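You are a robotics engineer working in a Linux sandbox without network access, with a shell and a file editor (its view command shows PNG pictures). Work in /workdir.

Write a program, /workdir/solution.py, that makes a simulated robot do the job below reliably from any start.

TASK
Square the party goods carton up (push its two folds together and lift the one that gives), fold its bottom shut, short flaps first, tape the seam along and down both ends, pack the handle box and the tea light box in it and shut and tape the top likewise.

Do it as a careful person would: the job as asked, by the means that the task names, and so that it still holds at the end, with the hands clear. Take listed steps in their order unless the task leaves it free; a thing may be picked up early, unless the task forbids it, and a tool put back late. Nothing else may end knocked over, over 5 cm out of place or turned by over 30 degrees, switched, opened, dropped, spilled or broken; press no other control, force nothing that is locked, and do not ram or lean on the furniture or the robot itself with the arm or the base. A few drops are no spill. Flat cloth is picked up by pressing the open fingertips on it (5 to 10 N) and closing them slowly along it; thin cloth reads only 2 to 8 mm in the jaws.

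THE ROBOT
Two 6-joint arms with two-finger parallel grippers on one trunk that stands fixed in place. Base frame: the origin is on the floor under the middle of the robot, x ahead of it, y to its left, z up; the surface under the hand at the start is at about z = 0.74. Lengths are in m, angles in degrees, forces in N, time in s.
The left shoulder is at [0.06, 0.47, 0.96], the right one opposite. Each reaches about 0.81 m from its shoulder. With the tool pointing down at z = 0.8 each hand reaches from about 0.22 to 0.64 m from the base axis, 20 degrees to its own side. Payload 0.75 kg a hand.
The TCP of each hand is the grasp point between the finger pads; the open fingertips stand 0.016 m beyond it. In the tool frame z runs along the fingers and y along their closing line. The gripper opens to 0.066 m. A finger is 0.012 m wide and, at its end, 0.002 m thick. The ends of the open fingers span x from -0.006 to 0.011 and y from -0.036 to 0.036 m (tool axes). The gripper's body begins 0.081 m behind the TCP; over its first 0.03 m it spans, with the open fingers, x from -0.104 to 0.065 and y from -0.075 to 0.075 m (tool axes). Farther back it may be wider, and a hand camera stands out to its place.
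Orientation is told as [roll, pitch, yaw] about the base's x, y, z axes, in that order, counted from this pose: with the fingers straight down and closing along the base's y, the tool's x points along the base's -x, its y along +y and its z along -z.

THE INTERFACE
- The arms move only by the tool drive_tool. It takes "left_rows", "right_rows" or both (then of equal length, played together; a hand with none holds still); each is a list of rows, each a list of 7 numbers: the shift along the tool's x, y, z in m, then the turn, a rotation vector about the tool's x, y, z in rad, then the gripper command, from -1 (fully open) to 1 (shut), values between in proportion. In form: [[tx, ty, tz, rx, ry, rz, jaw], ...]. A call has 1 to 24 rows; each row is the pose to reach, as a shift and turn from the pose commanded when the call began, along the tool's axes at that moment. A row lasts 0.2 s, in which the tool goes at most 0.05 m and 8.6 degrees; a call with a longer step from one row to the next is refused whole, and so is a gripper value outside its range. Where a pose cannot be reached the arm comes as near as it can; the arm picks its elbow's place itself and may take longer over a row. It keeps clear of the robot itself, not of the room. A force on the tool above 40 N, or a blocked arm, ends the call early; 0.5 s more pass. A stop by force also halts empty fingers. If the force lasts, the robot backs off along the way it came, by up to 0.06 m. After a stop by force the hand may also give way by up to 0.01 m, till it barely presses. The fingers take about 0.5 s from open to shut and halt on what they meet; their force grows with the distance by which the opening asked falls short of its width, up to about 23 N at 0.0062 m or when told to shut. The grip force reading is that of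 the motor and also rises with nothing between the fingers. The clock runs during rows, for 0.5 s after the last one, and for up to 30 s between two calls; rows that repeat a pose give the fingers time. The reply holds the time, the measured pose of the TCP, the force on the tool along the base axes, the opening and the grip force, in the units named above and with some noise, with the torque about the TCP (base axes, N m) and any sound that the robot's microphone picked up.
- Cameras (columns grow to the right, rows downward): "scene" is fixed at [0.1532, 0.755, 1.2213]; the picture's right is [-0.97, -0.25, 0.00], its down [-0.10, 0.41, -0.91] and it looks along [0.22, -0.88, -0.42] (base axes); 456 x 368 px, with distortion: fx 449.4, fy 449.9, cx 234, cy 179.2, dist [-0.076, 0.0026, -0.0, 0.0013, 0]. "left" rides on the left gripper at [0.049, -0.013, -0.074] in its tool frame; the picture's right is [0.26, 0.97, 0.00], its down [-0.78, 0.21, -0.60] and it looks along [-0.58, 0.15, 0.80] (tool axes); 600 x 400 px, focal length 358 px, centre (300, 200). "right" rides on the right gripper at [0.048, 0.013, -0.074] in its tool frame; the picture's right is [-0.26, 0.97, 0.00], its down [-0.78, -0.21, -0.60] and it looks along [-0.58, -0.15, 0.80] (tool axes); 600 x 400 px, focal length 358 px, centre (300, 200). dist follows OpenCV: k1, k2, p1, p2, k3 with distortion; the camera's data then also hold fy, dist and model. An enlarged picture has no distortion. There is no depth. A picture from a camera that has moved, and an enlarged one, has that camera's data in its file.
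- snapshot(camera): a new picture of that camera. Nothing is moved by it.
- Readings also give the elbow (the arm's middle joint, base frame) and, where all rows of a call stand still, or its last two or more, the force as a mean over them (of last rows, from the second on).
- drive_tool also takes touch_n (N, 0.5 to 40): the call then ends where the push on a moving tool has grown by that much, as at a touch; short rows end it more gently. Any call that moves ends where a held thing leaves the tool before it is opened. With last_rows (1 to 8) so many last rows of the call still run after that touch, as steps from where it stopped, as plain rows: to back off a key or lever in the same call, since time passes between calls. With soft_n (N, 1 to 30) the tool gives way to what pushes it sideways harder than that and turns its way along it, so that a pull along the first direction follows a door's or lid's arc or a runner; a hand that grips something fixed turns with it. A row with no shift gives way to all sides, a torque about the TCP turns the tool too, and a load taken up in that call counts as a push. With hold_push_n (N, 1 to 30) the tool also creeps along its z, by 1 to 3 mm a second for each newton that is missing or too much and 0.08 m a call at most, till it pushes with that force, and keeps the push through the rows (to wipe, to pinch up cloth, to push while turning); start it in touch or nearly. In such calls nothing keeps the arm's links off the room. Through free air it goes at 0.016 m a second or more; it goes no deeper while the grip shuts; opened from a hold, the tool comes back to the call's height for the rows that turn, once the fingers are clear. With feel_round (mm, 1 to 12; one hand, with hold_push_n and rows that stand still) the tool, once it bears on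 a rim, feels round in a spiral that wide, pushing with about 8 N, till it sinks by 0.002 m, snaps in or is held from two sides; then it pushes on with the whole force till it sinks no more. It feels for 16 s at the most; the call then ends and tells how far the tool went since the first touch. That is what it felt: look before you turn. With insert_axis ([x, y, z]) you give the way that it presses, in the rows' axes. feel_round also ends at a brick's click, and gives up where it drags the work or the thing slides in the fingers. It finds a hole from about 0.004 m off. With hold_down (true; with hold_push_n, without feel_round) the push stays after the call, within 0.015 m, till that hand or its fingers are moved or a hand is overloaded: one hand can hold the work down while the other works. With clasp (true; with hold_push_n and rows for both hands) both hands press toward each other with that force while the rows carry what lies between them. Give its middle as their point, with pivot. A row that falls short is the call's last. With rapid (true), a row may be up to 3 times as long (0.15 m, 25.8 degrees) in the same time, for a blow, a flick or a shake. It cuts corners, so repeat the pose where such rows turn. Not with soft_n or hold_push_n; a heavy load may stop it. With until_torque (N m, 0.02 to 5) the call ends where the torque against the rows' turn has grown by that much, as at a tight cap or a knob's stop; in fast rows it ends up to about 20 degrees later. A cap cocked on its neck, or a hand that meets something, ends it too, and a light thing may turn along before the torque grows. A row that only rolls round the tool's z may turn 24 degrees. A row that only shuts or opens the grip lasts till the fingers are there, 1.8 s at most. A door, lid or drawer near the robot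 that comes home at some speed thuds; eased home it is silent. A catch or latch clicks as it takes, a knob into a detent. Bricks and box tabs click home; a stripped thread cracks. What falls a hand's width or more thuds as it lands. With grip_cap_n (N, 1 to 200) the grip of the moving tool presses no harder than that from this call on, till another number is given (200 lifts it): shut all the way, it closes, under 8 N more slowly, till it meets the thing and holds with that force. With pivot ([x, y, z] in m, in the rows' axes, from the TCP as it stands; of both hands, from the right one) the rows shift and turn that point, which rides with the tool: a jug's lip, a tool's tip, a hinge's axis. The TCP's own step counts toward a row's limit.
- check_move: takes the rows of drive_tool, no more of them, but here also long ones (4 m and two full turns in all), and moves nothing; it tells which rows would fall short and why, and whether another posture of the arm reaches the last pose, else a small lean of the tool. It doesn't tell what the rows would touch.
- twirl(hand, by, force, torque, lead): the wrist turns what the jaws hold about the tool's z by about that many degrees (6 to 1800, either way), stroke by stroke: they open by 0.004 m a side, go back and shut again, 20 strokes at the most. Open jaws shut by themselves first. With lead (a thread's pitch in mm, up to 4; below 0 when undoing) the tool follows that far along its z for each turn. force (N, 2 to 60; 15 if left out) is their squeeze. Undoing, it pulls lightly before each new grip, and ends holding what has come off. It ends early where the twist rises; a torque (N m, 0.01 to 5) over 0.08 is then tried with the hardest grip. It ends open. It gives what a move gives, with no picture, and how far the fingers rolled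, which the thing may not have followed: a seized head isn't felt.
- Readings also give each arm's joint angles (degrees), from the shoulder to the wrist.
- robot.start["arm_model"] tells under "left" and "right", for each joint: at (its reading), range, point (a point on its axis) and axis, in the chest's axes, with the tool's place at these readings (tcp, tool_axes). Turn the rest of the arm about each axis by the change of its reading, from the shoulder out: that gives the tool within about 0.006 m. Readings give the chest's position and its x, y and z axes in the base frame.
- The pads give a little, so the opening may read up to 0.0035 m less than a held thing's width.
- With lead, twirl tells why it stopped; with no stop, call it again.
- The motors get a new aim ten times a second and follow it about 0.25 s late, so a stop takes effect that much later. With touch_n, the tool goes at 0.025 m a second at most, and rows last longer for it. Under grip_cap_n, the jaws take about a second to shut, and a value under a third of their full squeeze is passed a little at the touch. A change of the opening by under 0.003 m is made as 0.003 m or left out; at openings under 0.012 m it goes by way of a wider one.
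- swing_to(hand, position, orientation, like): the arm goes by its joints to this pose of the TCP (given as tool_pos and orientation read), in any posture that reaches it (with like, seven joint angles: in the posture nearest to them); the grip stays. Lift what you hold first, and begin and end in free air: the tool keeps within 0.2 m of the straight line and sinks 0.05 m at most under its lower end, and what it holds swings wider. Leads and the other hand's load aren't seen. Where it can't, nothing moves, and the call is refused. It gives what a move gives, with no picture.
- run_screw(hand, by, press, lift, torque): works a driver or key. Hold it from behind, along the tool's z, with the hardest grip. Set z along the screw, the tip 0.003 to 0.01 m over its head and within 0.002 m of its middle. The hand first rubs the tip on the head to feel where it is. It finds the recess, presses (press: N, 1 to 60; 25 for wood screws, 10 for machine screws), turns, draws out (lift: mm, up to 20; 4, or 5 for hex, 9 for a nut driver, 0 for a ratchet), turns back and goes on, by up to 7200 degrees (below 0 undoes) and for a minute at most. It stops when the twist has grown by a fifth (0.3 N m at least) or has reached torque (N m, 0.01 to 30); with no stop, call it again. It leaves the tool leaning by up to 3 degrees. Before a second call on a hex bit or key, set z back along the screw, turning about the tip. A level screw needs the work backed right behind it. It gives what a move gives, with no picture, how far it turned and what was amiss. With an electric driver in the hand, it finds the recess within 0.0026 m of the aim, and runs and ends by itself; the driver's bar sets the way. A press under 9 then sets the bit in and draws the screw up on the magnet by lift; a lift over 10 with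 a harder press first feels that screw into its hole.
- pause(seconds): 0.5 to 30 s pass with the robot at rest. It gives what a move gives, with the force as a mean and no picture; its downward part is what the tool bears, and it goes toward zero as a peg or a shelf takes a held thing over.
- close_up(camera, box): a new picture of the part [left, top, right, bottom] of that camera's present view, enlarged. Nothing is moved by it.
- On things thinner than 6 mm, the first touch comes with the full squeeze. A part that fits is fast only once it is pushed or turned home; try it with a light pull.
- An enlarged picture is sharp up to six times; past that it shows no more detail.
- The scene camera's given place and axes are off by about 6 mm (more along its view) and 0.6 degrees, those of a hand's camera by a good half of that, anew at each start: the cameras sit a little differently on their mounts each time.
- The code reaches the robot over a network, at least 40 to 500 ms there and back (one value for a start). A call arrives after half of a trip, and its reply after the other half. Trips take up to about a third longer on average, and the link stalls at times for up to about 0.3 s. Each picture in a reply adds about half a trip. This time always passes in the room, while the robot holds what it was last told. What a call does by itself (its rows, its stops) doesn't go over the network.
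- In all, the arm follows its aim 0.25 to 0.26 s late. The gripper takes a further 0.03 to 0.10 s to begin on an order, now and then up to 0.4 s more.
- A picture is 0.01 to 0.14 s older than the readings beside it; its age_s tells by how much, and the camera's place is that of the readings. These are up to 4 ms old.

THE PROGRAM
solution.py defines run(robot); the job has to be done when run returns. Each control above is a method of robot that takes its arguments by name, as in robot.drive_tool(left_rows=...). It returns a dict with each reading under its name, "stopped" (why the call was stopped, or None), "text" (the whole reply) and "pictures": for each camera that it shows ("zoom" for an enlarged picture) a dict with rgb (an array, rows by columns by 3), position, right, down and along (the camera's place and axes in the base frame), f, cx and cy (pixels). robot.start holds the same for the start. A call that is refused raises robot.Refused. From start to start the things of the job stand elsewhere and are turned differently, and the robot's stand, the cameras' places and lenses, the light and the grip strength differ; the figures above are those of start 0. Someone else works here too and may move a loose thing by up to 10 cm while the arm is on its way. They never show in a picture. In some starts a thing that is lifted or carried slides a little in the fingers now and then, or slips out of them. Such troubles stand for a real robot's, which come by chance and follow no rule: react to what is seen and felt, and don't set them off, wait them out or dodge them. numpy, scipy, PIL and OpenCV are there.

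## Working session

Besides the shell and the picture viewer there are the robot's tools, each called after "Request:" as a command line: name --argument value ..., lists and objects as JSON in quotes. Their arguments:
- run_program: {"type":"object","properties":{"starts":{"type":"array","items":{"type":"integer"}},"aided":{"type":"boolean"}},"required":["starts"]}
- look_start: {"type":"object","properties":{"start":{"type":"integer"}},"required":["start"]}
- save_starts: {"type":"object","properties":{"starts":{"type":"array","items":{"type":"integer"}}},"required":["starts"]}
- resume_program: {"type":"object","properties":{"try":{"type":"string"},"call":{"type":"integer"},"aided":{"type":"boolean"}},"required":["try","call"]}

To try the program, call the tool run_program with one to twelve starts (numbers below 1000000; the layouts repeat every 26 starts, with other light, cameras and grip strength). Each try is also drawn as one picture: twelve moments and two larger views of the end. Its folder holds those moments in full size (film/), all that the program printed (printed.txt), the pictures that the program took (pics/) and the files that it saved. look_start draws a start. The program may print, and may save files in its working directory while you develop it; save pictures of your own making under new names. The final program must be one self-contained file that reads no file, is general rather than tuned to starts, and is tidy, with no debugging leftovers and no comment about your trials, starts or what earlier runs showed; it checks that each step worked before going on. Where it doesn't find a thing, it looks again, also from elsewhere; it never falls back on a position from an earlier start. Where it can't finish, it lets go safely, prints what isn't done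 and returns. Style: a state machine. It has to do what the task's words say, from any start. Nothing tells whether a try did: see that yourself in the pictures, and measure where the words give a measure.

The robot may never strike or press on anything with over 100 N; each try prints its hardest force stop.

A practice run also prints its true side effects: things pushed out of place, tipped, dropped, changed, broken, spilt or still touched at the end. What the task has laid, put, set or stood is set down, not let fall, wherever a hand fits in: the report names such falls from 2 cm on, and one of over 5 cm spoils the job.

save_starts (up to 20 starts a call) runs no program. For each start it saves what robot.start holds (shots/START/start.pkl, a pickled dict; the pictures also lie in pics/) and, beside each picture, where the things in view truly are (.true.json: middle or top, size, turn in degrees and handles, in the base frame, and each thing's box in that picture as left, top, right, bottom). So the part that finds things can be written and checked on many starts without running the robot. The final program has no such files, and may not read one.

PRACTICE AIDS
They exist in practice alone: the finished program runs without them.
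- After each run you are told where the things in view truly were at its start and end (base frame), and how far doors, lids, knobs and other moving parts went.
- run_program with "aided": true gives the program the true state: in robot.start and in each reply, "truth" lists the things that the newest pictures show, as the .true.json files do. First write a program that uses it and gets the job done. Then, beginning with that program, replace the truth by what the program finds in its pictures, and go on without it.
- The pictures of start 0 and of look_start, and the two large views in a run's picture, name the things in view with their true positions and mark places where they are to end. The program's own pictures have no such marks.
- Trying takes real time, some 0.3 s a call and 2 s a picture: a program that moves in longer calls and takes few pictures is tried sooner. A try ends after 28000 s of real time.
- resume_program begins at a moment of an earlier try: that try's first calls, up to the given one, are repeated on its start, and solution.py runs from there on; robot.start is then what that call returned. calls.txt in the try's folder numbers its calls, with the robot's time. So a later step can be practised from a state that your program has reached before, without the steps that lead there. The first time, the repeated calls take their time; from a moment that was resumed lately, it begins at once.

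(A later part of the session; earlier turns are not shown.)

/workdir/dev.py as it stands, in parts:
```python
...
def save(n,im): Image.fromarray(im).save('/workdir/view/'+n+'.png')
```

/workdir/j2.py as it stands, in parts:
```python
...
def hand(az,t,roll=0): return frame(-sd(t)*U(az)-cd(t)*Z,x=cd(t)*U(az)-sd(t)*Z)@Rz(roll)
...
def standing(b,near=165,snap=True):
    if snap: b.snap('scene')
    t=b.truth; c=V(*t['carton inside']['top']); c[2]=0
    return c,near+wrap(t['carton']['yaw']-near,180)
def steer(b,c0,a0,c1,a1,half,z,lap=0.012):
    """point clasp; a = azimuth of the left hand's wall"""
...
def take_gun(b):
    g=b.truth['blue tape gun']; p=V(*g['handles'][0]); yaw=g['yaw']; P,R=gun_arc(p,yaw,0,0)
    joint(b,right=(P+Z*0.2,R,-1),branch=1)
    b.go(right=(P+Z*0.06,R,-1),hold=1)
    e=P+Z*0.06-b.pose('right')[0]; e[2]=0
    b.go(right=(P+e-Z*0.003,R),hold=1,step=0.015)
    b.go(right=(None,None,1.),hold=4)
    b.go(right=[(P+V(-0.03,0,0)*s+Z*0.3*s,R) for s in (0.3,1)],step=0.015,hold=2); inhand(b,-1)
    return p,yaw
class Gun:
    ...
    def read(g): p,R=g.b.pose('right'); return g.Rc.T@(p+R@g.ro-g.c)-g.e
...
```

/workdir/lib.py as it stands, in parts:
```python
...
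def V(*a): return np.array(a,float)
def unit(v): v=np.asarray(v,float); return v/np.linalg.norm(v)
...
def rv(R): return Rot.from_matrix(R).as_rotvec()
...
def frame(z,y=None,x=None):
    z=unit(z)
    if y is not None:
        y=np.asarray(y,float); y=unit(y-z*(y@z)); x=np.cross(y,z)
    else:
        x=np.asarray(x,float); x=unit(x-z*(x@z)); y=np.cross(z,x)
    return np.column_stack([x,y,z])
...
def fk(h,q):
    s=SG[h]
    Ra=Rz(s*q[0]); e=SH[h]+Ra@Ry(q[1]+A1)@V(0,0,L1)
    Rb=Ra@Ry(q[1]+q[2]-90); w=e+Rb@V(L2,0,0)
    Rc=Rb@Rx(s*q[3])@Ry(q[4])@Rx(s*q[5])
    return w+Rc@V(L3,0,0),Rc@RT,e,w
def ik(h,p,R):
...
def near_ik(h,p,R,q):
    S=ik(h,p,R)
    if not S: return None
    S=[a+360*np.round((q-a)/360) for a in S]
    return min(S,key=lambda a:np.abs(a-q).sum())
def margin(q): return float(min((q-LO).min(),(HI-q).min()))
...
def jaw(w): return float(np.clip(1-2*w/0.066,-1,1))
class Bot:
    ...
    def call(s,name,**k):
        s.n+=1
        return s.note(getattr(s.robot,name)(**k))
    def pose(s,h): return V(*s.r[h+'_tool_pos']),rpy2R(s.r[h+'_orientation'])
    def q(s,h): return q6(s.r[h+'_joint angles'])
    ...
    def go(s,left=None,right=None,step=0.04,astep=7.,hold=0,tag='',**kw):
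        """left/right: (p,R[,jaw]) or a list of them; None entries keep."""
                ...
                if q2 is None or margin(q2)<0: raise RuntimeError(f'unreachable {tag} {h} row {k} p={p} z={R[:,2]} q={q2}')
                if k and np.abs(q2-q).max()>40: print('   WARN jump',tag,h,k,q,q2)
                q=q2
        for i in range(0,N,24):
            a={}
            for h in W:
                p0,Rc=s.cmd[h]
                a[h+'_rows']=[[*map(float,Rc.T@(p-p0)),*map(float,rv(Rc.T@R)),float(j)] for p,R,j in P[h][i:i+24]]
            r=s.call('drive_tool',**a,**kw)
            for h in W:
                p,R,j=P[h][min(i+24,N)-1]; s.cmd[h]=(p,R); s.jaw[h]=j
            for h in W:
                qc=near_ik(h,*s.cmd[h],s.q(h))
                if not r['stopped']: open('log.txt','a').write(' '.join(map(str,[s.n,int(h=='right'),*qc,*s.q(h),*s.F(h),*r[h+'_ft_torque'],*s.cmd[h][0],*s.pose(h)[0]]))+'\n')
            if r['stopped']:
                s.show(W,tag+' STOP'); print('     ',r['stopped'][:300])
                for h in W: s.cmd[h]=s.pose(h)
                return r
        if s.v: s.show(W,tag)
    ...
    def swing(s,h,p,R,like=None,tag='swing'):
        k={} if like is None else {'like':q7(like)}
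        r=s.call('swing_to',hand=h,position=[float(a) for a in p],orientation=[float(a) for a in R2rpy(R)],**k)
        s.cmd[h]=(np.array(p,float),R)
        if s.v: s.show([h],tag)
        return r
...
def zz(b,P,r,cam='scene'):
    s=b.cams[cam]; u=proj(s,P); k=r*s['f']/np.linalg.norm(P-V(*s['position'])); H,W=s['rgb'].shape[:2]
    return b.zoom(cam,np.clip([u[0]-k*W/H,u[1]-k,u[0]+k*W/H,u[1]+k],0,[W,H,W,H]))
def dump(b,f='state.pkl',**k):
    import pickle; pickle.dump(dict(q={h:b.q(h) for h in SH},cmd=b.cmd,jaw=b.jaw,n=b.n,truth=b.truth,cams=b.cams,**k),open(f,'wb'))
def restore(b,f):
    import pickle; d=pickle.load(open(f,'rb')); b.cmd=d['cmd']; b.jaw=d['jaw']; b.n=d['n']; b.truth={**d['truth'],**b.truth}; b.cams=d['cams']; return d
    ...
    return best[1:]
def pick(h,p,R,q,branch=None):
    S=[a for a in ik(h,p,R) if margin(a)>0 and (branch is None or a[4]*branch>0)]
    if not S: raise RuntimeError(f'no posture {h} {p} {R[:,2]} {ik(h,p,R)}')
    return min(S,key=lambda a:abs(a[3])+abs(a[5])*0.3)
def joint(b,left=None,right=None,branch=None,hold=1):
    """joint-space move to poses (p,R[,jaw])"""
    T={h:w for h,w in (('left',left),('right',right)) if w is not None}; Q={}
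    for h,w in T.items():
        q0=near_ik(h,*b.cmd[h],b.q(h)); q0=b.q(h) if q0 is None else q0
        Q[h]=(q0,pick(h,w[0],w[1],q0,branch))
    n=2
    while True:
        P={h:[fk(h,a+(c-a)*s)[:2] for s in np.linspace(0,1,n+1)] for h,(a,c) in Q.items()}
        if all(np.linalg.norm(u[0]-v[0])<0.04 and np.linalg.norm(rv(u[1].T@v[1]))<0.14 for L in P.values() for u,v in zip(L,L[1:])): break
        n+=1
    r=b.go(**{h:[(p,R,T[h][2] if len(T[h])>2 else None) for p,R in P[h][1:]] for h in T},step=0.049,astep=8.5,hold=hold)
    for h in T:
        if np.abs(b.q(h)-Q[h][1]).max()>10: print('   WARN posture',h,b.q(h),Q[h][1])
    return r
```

```bash
cd /workdir; python3 - <<'E'
s=open('lib.py').read()
i=s.index('def joint(b'); s=s[:i]+'''def joint(b,left=None,right=None,branch=None,hold=1):
    for h,w in (('left',left),('right',right)):
        if w is None: continue
        r=b.swing(h,w[0],w[1],pick(h,w[0],w[1],None,branch))
        if r['stopped']: print('   swing stopped',h,r['stopped'][:200])
        if len(w)>2 and w[2] is not None and w[2]!=b.jaw[h]: r=b.go(**{h:(None,None,w[2])},hold=hold)
    return r
'''
s=s.replace("            r=s.call('drive_tool',**a,**kw)\n","            r=s.call('drive_tool',**a,**kw)\n            r['stopped']=r['stopped'] or next((l for l in r['text'].splitlines() if 'out of reach' in l),None)\n")
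open('lib.py','w').write(s)
E
cat > solution.py <<'E'
import sys; sys.path.insert(0,'/workdir')
from j2 import *
def run(robot):
    b=Bot(robot,False); d=restore(b,'/workdir/runs/042_start7/state.pkl')
    b.call('pause',seconds=0.5)
    c,psi=standing(b,236); print(c,psi)
    steer(b,c,psi-90,V(0.38,-0.12,0),75,0.0885,0.90)
    P=V(0.42,0.2,1.05); w=unit(P-V(*b.cams['scene']['position'])); z=unit(np.cross(w,(-0.8,-0.6,0)));  z*=np.sign(z[0])
    for R,j in ((frame(z,x=w),-1),(frame(z,x=w),1),(frame(z,y=w),-1)):
        joint(b,left=(P,R,j),hold=5); zz(b,P-0.09*z,0.13); np.save('pose%d.npy'%b.n,np.column_stack([b.pose('left')[1],b.pose('left')[0]]))
    joint(b,left=(V(0.3,0.2,1.1),hand(110,30)))
    c,psi=standing(b); print(c,psi)
    take_gun(b)
    dump(b)
E
python3 dry.py runs/042_start7
```

```text
dry: margin {'left': 20.45000564979683, 'right': 6.892703258655899} {'left': array([ 41., -17., 105.,  16.,  66., -33.]), 'right': array([-17., -16., 105.,   0.,  91., 166.])}
```

Request:
resume_program --try "042_start7" --call 257 --aided true

```text
start 7: the program crashed; ended at 352 s after 12 calls; force stops 0; side effects: none; picture: runs/046_start7/film.png
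truly, at the start (base frame, m): party goods carton middle [0.387, -0.025, 0.742], turned -90.0 degrees; handle box middle [0.359, 0.245, 0.759], turned -70.0 degrees; party goods carton inside top [0.332, -0.025, 0.828], turned -90.0 degrees; tea light box middle [0.573, 0.256, 0.758], turned 177.0 degrees; party goods carton left bottom flap middle [0.287, 0.011, 0.749], turned to 0.0 degrees (shut 90.0, open 0.0); party goods carton front bottom flap middle [0.283, -0.025, 0.742], turned to 0.0 degrees (shut 90.0, open 0.0); party goods carton back bottom flap middle [0.282, -0.194, 0.752], turned to 0.0 degrees (shut 90.0, open 0.0); party goods carton left wall middle [0.387, 0.01, 0.749], turned to 2.0 degrees (shut 90.0, open 0.0); party goods carton back wall middle [0.386, -0.195, 0.752], turned to 178.0 degrees (shut 90.0, open 0.0); party goods carton left top flap middle [0.487, 0.009, 0.749], turned to 0.0 degrees (shut 90.0, open 0.0); party goods carton front top flap middle [0.491, -0.026, 0.742], turned to 0.0 degrees (shut 90.0, open 0.0); party goods carton back top flap middle [0.49, -0.196, 0.752], turned to 0.0 degrees (shut 90.0, open 0.0)
truly, at the end (base frame, m): party goods carton middle [0.401, -0.029, 0.886], turned 170.0 degrees; handle box middle [0.368, 0.254, 0.767], turned -93.0 degrees; party goods carton inside top [0.387, -0.115, 0.941], turned 170.0 degrees; tea light box middle [0.573, 0.256, 0.758], turned 177.0 degrees; party goods carton front bottom flap middle [0.394, -0.072, 0.947], turned to 90.2 degrees (shut 90.0, open 0.0); party goods carton back bottom flap middle [0.378, -0.157, 0.947], turned to 90.2 degrees (shut 90.0, open 0.0); party goods carton back wall middle [0.371, -0.2, 0.886], turned to 90.6 degrees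 (shut 90.0, open 0.0); party goods carton left bottom flap middle [0.464, -0.127, 0.943], turned to 90.0 degrees (shut 90.0, open 0.0); party goods carton right bottom flap middle [0.308, -0.102, 0.943], turned to 90.0 degrees (shut 90.0, open 0.0); party goods carton left wall middle [0.506, -0.135, 0.886], turned to 89.4 degrees (shut 90.0, open 0.0); party goods carton right wall middle [0.266, -0.094, 0.886], turned to 89.4 degrees (shut 90.0, open 0.0); party goods carton front top flap middle [0.401, -0.032, 0.783], turned to 4.0 degrees (shut 90.0, open 0.0); party goods carton right top flap middle [0.266, -0.094, 0.786], turned to 0.0 degrees (shut 90.0, open 0.0); carton leaflet middle [0.753, -0.084, 0.873], turned -92.0 degrees; blue tape gun middle [0.435, -0.539, 0.769], turned -3.0 degrees
truly, parts that move: party goods carton left bottom flap turns from 90 (shut) to 0 (open) degrees: 0 at the start, 0 to 90 on the way, 90 at the end; party goods carton front bottom flap turns from 90 (shut) to 0 (open) degrees: 0 at the start, 0 to 90.3 on the way, 90.2 at the end; party goods carton back bottom flap turns from 90 (shut) to 0 (open) degrees: 0 at the start, 0 to 90.3 on the way, 90.2 at the end; party goods carton left wall turns from 90 (shut) to 0 (open) degrees: 2 at the start, 2 to 89.4 on the way, 89.4 at the end; party goods carton back wall turns from 90 (shut) to 0 (open) degrees: 178 at the start, 90.6 to 178 on the way, 90.6 at the end; party goods carton left top flap turns from 90 (shut) to 0 (open) degrees: 0 at the start, 0 to 0 on the way, 0 at the end; party goods carton front top flap turns from 90 (shut) to 0 (open) degrees: 0 at the start, 0 to 6.6 on the way, 4 at the end; party goods carton back top flap turns from 90 (shut) to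 0 (open) degrees: 0 at the start, 0 to 0 on the way, 0 at the end
[ 0.323 -0.078  0.   ] 236.0
Traceback (most recent call last):
  File "solution.py", line 10, in run
    joint(b,left=(P,R,j),hold=5); zz(b,P-0.09*z,0.13); np.save('pose%d.npy'%b.n,np.column_stack([b.pose('left')[1],b.pose('left')[0]]))
    ~~~~~^^^^^^^^^^^^^^^^^^^^^^^
  File "/workdir/lib.py", line 195, in joint
    r=b.swing(h,w[0],w[1],pick(h,w[0],w[1],None,branch))
  File "/workdir/lib.py", line 122, in swing
    r=s.call('swing_to',hand=h,position=[float(a) for a in p],orientation=[float(a) for a in R2rpy(R)],**k)
  File "/workdir/lib.py", line 69, in call
    return s.note(getattr(s.robot,name)(**k))
                  ~~~~~~~~~~~~~~~~~~~~~^^^^^
Refused: it found no way there; nothing moved
```

```bash
cd /workdir; python3 - <<'E'
s=open('lib.py').read()
i=s.index('def pick(h'); s=s[:i]+'''def post(h,p,R):
    S=ik(h,p,R)
    if not S or margin(S[0])<=0: raise RuntimeError(f'no posture {h} {p} {R[:,2]} {S[:1]}')
    return S[0]
def joint(b,left=None,right=None,hold=1):
    """joint-space move to poses (p,R[,jaw])"""
    T={h:w for h,w in (('left',left),('right',right)) if w is not None}; Q={}
    for h,w in T.items():
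        q0=near_ik(h,*b.cmd[h],b.q(h)); q0=b.q(h) if q0 is None else q0
        Q[h]=(q0,post(h,w[0],w[1]))
    n=2
    while True:
        P={h:[fk(h,a+(c-a)*s)[:2] for s in np.linspace(0,1,n+1)] for h,(a,c) in Q.items()}
        if all(np.linalg.norm(u[0]-v[0])<0.04 and np.linalg.norm(rv(u[1].T@v[1]))<0.14 for L in P.values() for u,v in zip(L,L[1:])): break
        n+=1
    r=b.go(**{h:[(p,R,T[h][2] if len(T[h])>2 else None) for p,R in P[h][1:]] for h in T},step=0.049,astep=8.5,hold=hold)
    for h in T:
        if np.abs(b.q(h)-Q[h][1]).max()>10: print('   WARN posture',h,b.q(h),Q[h][1])
    return r
'''
open('lib.py','w').write(s)
s=open('j2.py').read().replace(",branch=1)",")"); open('j2.py','w').write(s)
E
tail -4 runs/046_start7/calls.txt
cat > solution.py <<'E'
import sys; sys.path.insert(0,'/workdir')
from j2 import *
def run(robot):
    b=Bot(robot,False); cm=dict(b.cmd); d=restore(b,'/workdir/runs/042_start7/state.pkl'); b.cmd=cm; b.jaw={'left':1,'right':1}; b.n=269
    b.call('pause',seconds=0.5)
    for h,p,az in (('left',V(0.42,0.05,1.06),120),('right',V(0.35,-0.3,1.06),240)):
        R=hand(az,25); b.swing(h,p,R,post(h,p,R))
    P=V(0.42,0.2,1.05); w=unit(P-V(*b.cams['scene']['position'])); z=unit(np.cross(w,(0.8,0.2,0)));  z*=-np.sign(z[1])
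    for R,j in ((frame(z,x=w),-1),(frame(z,x=w),1),(frame(z,y=w),-1)):
        joint(b,left=(P,R,j),hold=5); zz(b,P-0.09*z,0.13); np.save('pose%d.npy'%b.n,np.column_stack([b.pose('left')[1],b.pose('left')[0]])); print(b.q('left'))
    joint(b,left=(V(0.3,0.2,1.1),hand(110,30)))
    c,psi=standing(b); print(c,psi)
    take_gun(b)
    dump(b)
E
python3 dry.py runs/042_start7 v
```

```text
265 344.8 s drive_tool
266 349.0 s drive_tool
267 350.6 s drive_tool
268 352.1 s drive_tool
[  14.1521   11.9756  125.9554  117.4739   78.7712 -162.8138]
[  14.1521   11.9756  125.9554  117.4739   78.7712 -162.8138]
[ 14.1521  11.9756 125.9554 117.4739  78.7712 -72.8138]
[ 0.323 -0.078  0.   ] 236.0
[289] roller [ 574. -597.  769.] tool [253.  32. 300.] handle [ 18.  -2. 300.] beta 90.0 pry 0.0 w 20.0 0
dry: margin {'left': 12.18624095914248, 'right': 7.568347472154784} {'left': array([ 41., -17., 105.,  16.,  66., -33.]), 'right': array([-17., -16., 105.,   0.,  91., 166.])}
```

Request:
resume_program --try "046_start7" --call 268 --aided true

```text
start 7: the program ran to its end; ended at 393 s after 20 calls; force stops 0; side effects: none; picture: runs/047_start7/film.png
truly, at the start (base frame, m): party goods carton middle [0.387, -0.025, 0.742], turned -90.0 degrees; handle box middle [0.359, 0.245, 0.759], turned -70.0 degrees; party goods carton inside top [0.332, -0.025, 0.828], turned -90.0 degrees; tea light box middle [0.573, 0.256, 0.758], turned 177.0 degrees; party goods carton left bottom flap middle [0.287, 0.011, 0.749], turned to 0.0 degrees (shut 90.0, open 0.0); party goods carton front bottom flap middle [0.283, -0.025, 0.742], turned to 0.0 degrees (shut 90.0, open 0.0); party goods carton back bottom flap middle [0.282, -0.194, 0.752], turned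 to 0.0 degrees (shut 90.0, open 0.0); party goods carton left wall middle [0.387, 0.01, 0.749], turned to 2.0 degrees (shut 90.0, open 0.0); party goods carton back wall middle [0.386, -0.195, 0.752], turned to 178.0 degrees (shut 90.0, open 0.0); party goods carton left top flap middle [0.487, 0.009, 0.749], turned to 0.0 degrees (shut 90.0, open 0.0); party goods carton front top flap middle [0.491, -0.026, 0.742], turned to 0.0 degrees (shut 90.0, open 0.0); party goods carton back top flap middle [0.49, -0.196, 0.752], turned to 0.0 degrees (shut 90.0, open 0.0)
truly, at the end (base frame, m): party goods carton middle [0.401, -0.029, 0.886], turned 170.0 degrees; handle box middle [0.368, 0.254, 0.767], turned -93.0 degrees; party goods carton inside top [0.387, -0.115, 0.941], turned 170.0 degrees; tea light box middle [0.573, 0.256, 0.758], turned 177.0 degrees; blue tape gun middle [0.398, -0.543, 0.769], turned -4.0 degrees; party goods carton front bottom flap middle [0.394, -0.072, 0.947], turned to 90.2 degrees (shut 90.0, open 0.0); party goods carton right bottom flap middle [0.308, -0.102, 0.943], turned to 90.0 degrees (shut 90.0, open 0.0); party goods carton back wall middle [0.371, -0.2, 0.886], turned to 90.6 degrees (shut 90.0, open 0.0); party goods carton right wall middle [0.266, -0.094, 0.886], turned to 89.4 degrees (shut 90.0, open 0.0); party goods carton back bottom flap middle [0.378, -0.157, 0.947], turned to 90.2 degrees (shut 90.0, open 0.0); party goods carton left bottom flap middle [0.464, -0.127, 0.943], turned to 90.0 degrees (shut 90.0, open 0.0); party goods carton front top flap middle [0.401, -0.032, 0.783], turned to 4.0 degrees (shut 90.0, open 0.0); party goods carton right top flap middle [0.266, -0.094, 0.786], turned to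 0.0 degrees (shut 90.0, open 0.0); party goods carton left wall middle [0.506, -0.135, 0.886], turned to 89.4 degrees (shut 90.0, open 0.0)
truly, parts that move: party goods carton left bottom flap turns from 90 (shut) to 0 (open) degrees: 0 at the start, 0 to 90 on the way, 90 at the end; party goods carton front bottom flap turns from 90 (shut) to 0 (open) degrees: 0 at the start, 0 to 90.3 on the way, 90.2 at the end; party goods carton back bottom flap turns from 90 (shut) to 0 (open) degrees: 0 at the start, 0 to 90.3 on the way, 90.2 at the end; party goods carton left wall turns from 90 (shut) to 0 (open) degrees: 2 at the start, 2 to 89.4 on the way, 89.4 at the end; party goods carton back wall turns from 90 (shut) to 0 (open) degrees: 178 at the start, 90.6 to 178 on the way, 90.6 at the end; party goods carton left top flap turns from 90 (shut) to 0 (open) degrees: 0 at the start, 0 to 0 on the way, 0 at the end; party goods carton front top flap turns from 90 (shut) to 0 (open) degrees: 0 at the start, 0 to 6.6 on the way, 4 at the end; party goods carton back top flap turns from 90 (shut) to 0 (open) degrees: 0 at the start, 0 to 0 on the way, 0 at the end
[  14.2   13.2  126.3  116.9   78.5 -162.9]
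[  14.1   13.   126.5  117.1   78.6 -162.9]
[ 14.1  13.  126.3 117.3  78.5 -72.7]
[ 0.387 -0.115  0.   ] 170.0
[287] STOP r p(335 -550 882) dp(12 1 -186) F(-4 1 -1) T(-0.0 -0.2 0.0) w0.0 q(-16 -1 128 -0 55 167) stopped in row 10 (right hand): the held thing left the tool; the commanded
      stopped in row 10 (right hand): the held thing left the tool; the commanded pose is now the measured one
[289] roller [ 536. -602.  769.] tool [207.  43. 107.] handle [-27.   6. 114.] beta 91.9 pry 0.9 w 0.0 15.9
```

```bash
cd /workdir && ls && cat lib.py
```

```text
__pycache__
dev.py
dry.py
j2.py
job.py
lay.py
lib.py
mont.py
pics
runs
shots
solution.py
start0
view
import numpy as np, math
from scipy.spatial.transform import Rotation as Rot
np.set_printoptions(precision=4, suppress=True, linewidth=170)
R0=np.diag([-1.,1.,-1.])
SH={'left':np.array([0.06,0.47,0.96]),'right':np.array([0.06,-0.47,0.96])}
SG={'left':-1.,'right':1.}
LO=np.array([-175,-104,2,-175,-105,-175.]);HI=np.array([175,70,178,175,126,175.])
def V(*a): return np.array(a,float)
def unit(v): v=np.asarray(v,float); return v/np.linalg.norm(v)
def rot(axis,deg): return Rot.from_rotvec(unit(axis)*math.radians(deg)).as_matrix()
def Rx(d): return rot((1,0,0),d)
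def Ry(d): return rot((0,1,0),d)
def Rz(d): return rot((0,0,1),d)
def rv(R): return Rot.from_matrix(R).as_rotvec()
def rpy2R(o): return Rot.from_euler('xyz',o,degrees=True).as_matrix()@R0
def R2rpy(R): return Rot.from_matrix(R@R0).as_euler('xyz',degrees=True)
def frame(z,y=None,x=None):
    z=unit(z)
    if y is not None:
        y=np.asarray(y,float); y=unit(y-z*(y@z)); x=np.cross(y,z)
    else:
        x=np.asarray(x,float); x=unit(x-z*(x@z)); y=np.cross(z,x)
    return np.column_stack([x,y,z])
L1=math.hypot(0.3,0.06);A1=math.degrees(math.atan2(0.06,0.3));L2=0.3;L3=0.1997
RT=np.array([[0,0,1.],[0,1,0],[-1,0,0]])
def fk(h,q):
    s=SG[h]
    Ra=Rz(s*q[0]); e=SH[h]+Ra@Ry(q[1]+A1)@V(0,0,L1)
    Rb=Ra@Ry(q[1]+q[2]-90); w=e+Rb@V(L2,0,0)
    Rc=Rb@Rx(s*q[3])@Ry(q[4])@Rx(s*q[5])
    return w+Rc@V(L3,0,0),Rc@RT,e,w
def ik(h,p,R):
    s=SG[h]; w=p-R[:,2]*L3-SH[h]
    r=math.hypot(w[0],w[1]); d=np.linalg.norm(w)
    if d>L1+L2-1e-4 or d<0.05: return []
    q0=s*math.degrees(math.atan2(w[1],w[0]))
    a=math.degrees(math.acos((L1*L1+d*d-L2*L2)/(2*L1*d)))
    b=math.degrees(math.acos((L1*L1+L2*L2-d*d)/(2*L1*L2)))
    q1=math.degrees(math.atan2(r,w[2]))-a-A1; q2=180-b+A1
    M=(Rz(s*q0)@Ry(q1+q2-90)).T@R@RT.T
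    out=[]
    for sg in (1,-1):
        q4=sg*math.degrees(math.acos(np.clip(M[0,0],-1,1)))
        q3=math.degrees(math.atan2(sg*M[1,0],-sg*M[2,0])); q5=math.degrees(math.atan2(sg*M[0,1],sg*M[0,2]))
        out.append(V(q0,q1,q2,s*q3,q4,s*q5))
    return out
def near_ik(h,p,R,q):
    S=ik(h,p,R)
    if not S: return None
    S=[a+360*np.round((q-a)/360) for a in S]
    return min(S,key=lambda a:np.abs(a-q).sum())
def margin(q): return float(min((q-LO).min(),(HI-q).min()))
def q6(j): return V(j[0],j[1],j[3],j[4],j[5],j[6])
def q7(q): return [float(a) for a in (q[0],q[1],0,q[2],q[3],q[4],q[5])]
def jaw(w): return float(np.clip(1-2*w/0.066,-1,1))
class Bot:
    def __init__(s,robot,verbose=True):
        s.robot=robot; s.r=robot.start; s.v=verbose; s.n=0
        s.cmd={h:s.pose(h) for h in SH}
        s.jaw={h:(-1. if s.r[h+'_width']>0.06 else 1.) for h in SH}
        s.only=None; s.truth={}; s.cams={}; s.note(s.r)
    def note(s,r):
        if 'left_tool_pos' in r: s.r=r
        for t in r.get('truth') or []: s.truth[t['name'].replace('party goods ','')]=t
        s.cams.update(r.get('pictures') or {})
        return r
    def call(s,name,**k):
        s.n+=1
        return s.note(getattr(s.robot,name)(**k))
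    def pose(s,h): return V(*s.r[h+'_tool_pos']),rpy2R(s.r[h+'_orientation'])
    def q(s,h): return q6(s.r[h+'_joint angles'])
    def F(s,h): return V(*s.r[h+'_wrist_force'])
    def show(s,hs,tag=''):
        for h in hs:
            p,R=s.pose(h); pc,Rc=s.cmd[h]
            f=lambda v,k=1,d=0: '('+' '.join(('%.'+str(d)+'f')%(x*k) for x in v)+')'
            print(f"[{s.n}]{tag} {h[0]} p{f(p,1e3)} dp{f(p-pc,1e3)} F{f(s.F(h))} T{f(s.r[h+'_ft_torque'],1,1)} w{s.r[h+'_width']*1e3:.1f} q{f(s.q(h))}",(s.r.get('stopped') or '')[:75])
    def go(s,left=None,right=None,step=0.04,astep=7.,hold=0,tag='',**kw):
        """left/right: (p,R[,jaw]) or a list of them; None entries keep."""
        W={h:(w if isinstance(w,list) else [w]) for h,w in (('left',left),('right',right)) if w is not None}
        n=max(len(w) for w in W.values())
        cur={h:(s.cmd[h][0],s.cmd[h][1],s.jaw[h]) for h in W}; P={h:[] for h in W}
        for i in range(n):
            tg={};m=1
            for h,w in W.items():
                t=tuple(w[min(i,len(w)-1)])+(None,None)
                tg[h]=tuple(cur[h][k] if t[k] is None else t[k] for k in range(3))
                m=max(m,math.ceil(np.linalg.norm(tg[h][0]-cur[h][0])/step-1e-6),math.ceil(np.degrees(np.linalg.norm(rv(cur[h][1].T@tg[h][1])))/astep-1e-6))
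            for h in W:
                a,b=cur[h],tg[h]; d=rv(a[1].T@b[1])
                for k in range(1,m+1): P[h].append((a[0]+(b[0]-a[0])*k/m,a[1]@Rot.from_rotvec(d*k/m).as_matrix(),b[2]))
                cur[h]=b
        for h in W: P[h]+= [P[h][-1]]*hold
        N=len(next(iter(P.values())))
        for h in W:
            q=s.q(h)
            for k,(p,R,j) in enumerate(P[h]):
                q2=near_ik(h,p,R,q)
                if q2 is None or margin(q2)<0: raise RuntimeError(f'unreachable {tag} {h} row {k} p={p} z={R[:,2]} q={q2}')
                if k and np.abs(q2-q).max()>40: print('   WARN jump',tag,h,k,q,q2)
                q=q2
        for i in range(0,N,24):
            a={}
            for h in W:
                p0,Rc=s.cmd[h]
                a[h+'_rows']=[[*map(float,Rc.T@(p-p0)),*map(float,rv(Rc.T@R)),float(j)] for p,R,j in P[h][i:i+24]]
            r=s.call('drive_tool',**a,**kw)
            r['stopped']=r['stopped'] or next((l for l in r['text'].splitlines() if 'out of reach' in l),None)
            for h in W:
                p,R,j=P[h][min(i+24,N)-1]; s.cmd[h]=(p,R); s.jaw[h]=j
            for h in W:
                qc=near_ik(h,*s.cmd[h],s.q(h))
                if not r['stopped']: open('log.txt','a').write(' '.join(map(str,[s.n,int(h=='right'),*qc,*s.q(h),*s.F(h),*r[h+'_ft_torque'],*s.cmd[h][0],*s.pose(h)[0]]))+'\n')
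            if r['stopped']:
                s.show(W,tag+' STOP'); print('     ',r['stopped'][:300])
                for h in W: s.cmd[h]=s.pose(h)
                return r
        if s.v: s.show(W,tag)
        return r
    def swing(s,h,p,R,like=None,tag='swing'):
        k={} if like is None else {'like':q7(like)}
        r=s.call('swing_to',hand=h,position=[float(a) for a in p],orientation=[float(a) for a in R2rpy(R)],**k)
        s.cmd[h]=(np.array(p,float),R)
        if s.v: s.show([h],tag)
        return r
    def snap(s,c): return s.call('snapshot',camera=c)['pictures'][c]
    def zoom(s,c,box): return s.call('close_up',camera=c,box=[int(b) for b in box])['pictures']['zoom']
def ray(c,u,v):
    x=(u-c['cx'])/c['f']; y=(v-c['cy'])/c.get('fy',c['f'])
    if c.get('dist') is not None:
        k1,k2,p1,p2,k3=c['dist']; x0,y0=x,y
        for _ in range(8):
            r2=x*x+y*y; d=1+k1*r2+k2*r2*r2+k3*r2**3
            x,y=(x0-2*p1*x*y-p2*(r2+2*x*x))/d,(y0-p1*(r2+2*y*y)-2*p2*x*y)/d
    return np.multiply.outer(x,V(*c['right']))+np.multiply.outer(y,V(*c['down']))+V(*c['along'])
def onz(c,u,v,z):
    d=ray(c,u,v); o=V(*c['position']); return o+d*((z-o[2])/d[...,2])[...,None]
def proj(c,P):
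    P=np.asarray(P,float)-V(*c['position']); z=P@V(*c['along']); x=P@V(*c['right'])/z; y=P@V(*c['down'])/z
    if c.get('dist') is not None:
        k1,k2,p1,p2,k3=c['dist']; r2=x*x+y*y; d=1+k1*r2+k2*r2*r2+k3*r2**3
        x,y=x*d+2*p1*x*y+p2*(r2+2*x*x),y*d+p1*(r2+2*y*y)+2*p2*x*y
    return np.stack([c['cx']+c['f']*x,c['cy']+c.get('fy',c['f'])*y],-1)

def zz(b,P,r,cam='scene'):
    s=b.cams[cam]; u=proj(s,P); k=r*s['f']/np.linalg.norm(P-V(*s['position'])); H,W=s['rgb'].shape[:2]
    return b.zoom(cam,np.clip([u[0]-k*W/H,u[1]-k,u[0]+k*W/H,u[1]+k],0,[W,H,W,H]))
def dump(b,f='state.pkl',**k):
    import pickle; pickle.dump(dict(q={h:b.q(h) for h in SH},cmd=b.cmd,jaw=b.jaw,n=b.n,truth=b.truth,cams=b.cams,**k),open(f,'wb'))
def restore(b,f):
    import pickle; d=pickle.load(open(f,'rb')); b.cmd=d['cmd']; b.jaw=d['jaw']; b.n=d['n']; b.truth={**d['truth'],**b.truth}; b.cams=d['cams']; return d
def ang(b,cam='scene',snap=True):
    b.truth={k:v for k,v in b.truth.items() if 'carton' not in k}
    if snap: b.snap(cam)
    t=b.truth; c=t.get('carton',{})
    print('    C',c.get('centre'),c.get('yaw'),c.get('tilt'),' '.join(''.join(w[0] for w in k.split()[1:])+'=%.0f'%v['now'] for k,v in sorted(t.items()) if 'now' in v and 'carton' in k and (b.only is None or any(o in k for o in b.only))))
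def at(P,R,off,j=None): return (np.asarray(P,float)-R@np.asarray(off,float),R,j)
def sd(a): return math.sin(math.radians(a))
def cd(a): return math.cos(math.radians(a))
TIP=V(0.003,0,0.016)
def cframe(b):
    t=b.truth['carton']; c=V(*t['centre']); c[2]=0; return c,Rz(t['yaw']+90)
def rep(b,tag,hs=('left','right'),cam='scene',fr=None):
    c,Rc=fr or (V(0,0,0),np.eye(3)); s=''
    for h in hs:
        p,R=b.pose(h); s+=' %s%s F%s'%(h[0],np.round(Rc.T@(p+R@TIP-c)*1e3).astype(int),np.round(Rc.T@b.F(h)).astype(int))
    s+=' '+(b.r['stopped'] or '')[:40]
    s+=' '.join(l for l in b.r['text'].splitlines() if 'heard' in l)
    print('[%d]'%b.n,tag,s,end='' if cam else '\n')
    if cam:
        old=dict(b.truth); ang(b,cam); b.truth={**old,**b.truth}
def jac(h,q):
    p,R=fk(h,q)[:2]; J=np.zeros((6,6))
    for i in range(6):
        d=q.copy(); d[i]+=0.01; p2,R2=fk(h,d)[:2]; J[:3,i]=(p2-p)/math.radians(0.01); J[3:,i]=rv(R2@R.T)/math.radians(0.01)
    return J
CAM={'left':(V(0.049,-0.013,-0.074),unit((-0.58,0.15,0.80))),'right':(V(0.048,0.013,-0.074),unit((-0.58,-0.15,0.80)))}
def lookpose(h,eye,target,q,rolls=range(0,360,15),ok=None):
    """tool pose with the camera at eye looking at target, nearest to q"""
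    o,a=CAM[h]; d=unit(target-eye); best=None
    A=frame(a,y=(0,1,0))
    for r in rolls:
        R=rot(d,r)@frame(d,y=np.cross(d,(0.1,0.2,1)))@A.T; p=eye-R@o
        if ok and not ok(p,R): continue
        for s in ik(h,p,R):
            if margin(s)>5 and (best is None or np.abs(s-q).sum()<best[0]): best=(np.abs(s-q).sum(),p,R,s)
    return best[1:]
def post(h,p,R):
    S=ik(h,p,R)
    if not S or margin(S[0])<=0: raise RuntimeError(f'no posture {h} {p} {R[:,2]} {S[:1]}')
    return S[0]
def joint(b,left=None,right=None,hold=1):
    """joint-space move to poses (p,R[,jaw])"""
    T={h:w for h,w in (('left',left),('right',right)) if w is not None}; Q={}
    for h,w in T.items():
        q0=near_ik(h,*b.cmd[h],b.q(h)); q0=b.q(h) if q0 is None else q0
        Q[h]=(q0,post(h,w[0],w[1]))
    n=2
    while True:
        P={h:[fk(h,a+(c-a)*s)[:2] for s in np.linspace(0,1,n+1)] for h,(a,c) in Q.items()}
        if all(np.linalg.norm(u[0]-v[0])<0.04 and np.linalg.norm(rv(u[1].T@v[1]))<0.14 for L in P.values() for u,v in zip(L,L[1:])): break
        n+=1
    r=b.go(**{h:[(p,R,T[h][2] if len(T[h])>2 else None) for p,R in P[h][1:]] for h in T},step=0.049,astep=8.5,hold=hold)
    for h in T:
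        if np.abs(b.q(h)-Q[h][1]).max()>10: print('   WARN posture',h,b.q(h),Q[h][1])
    return r
```

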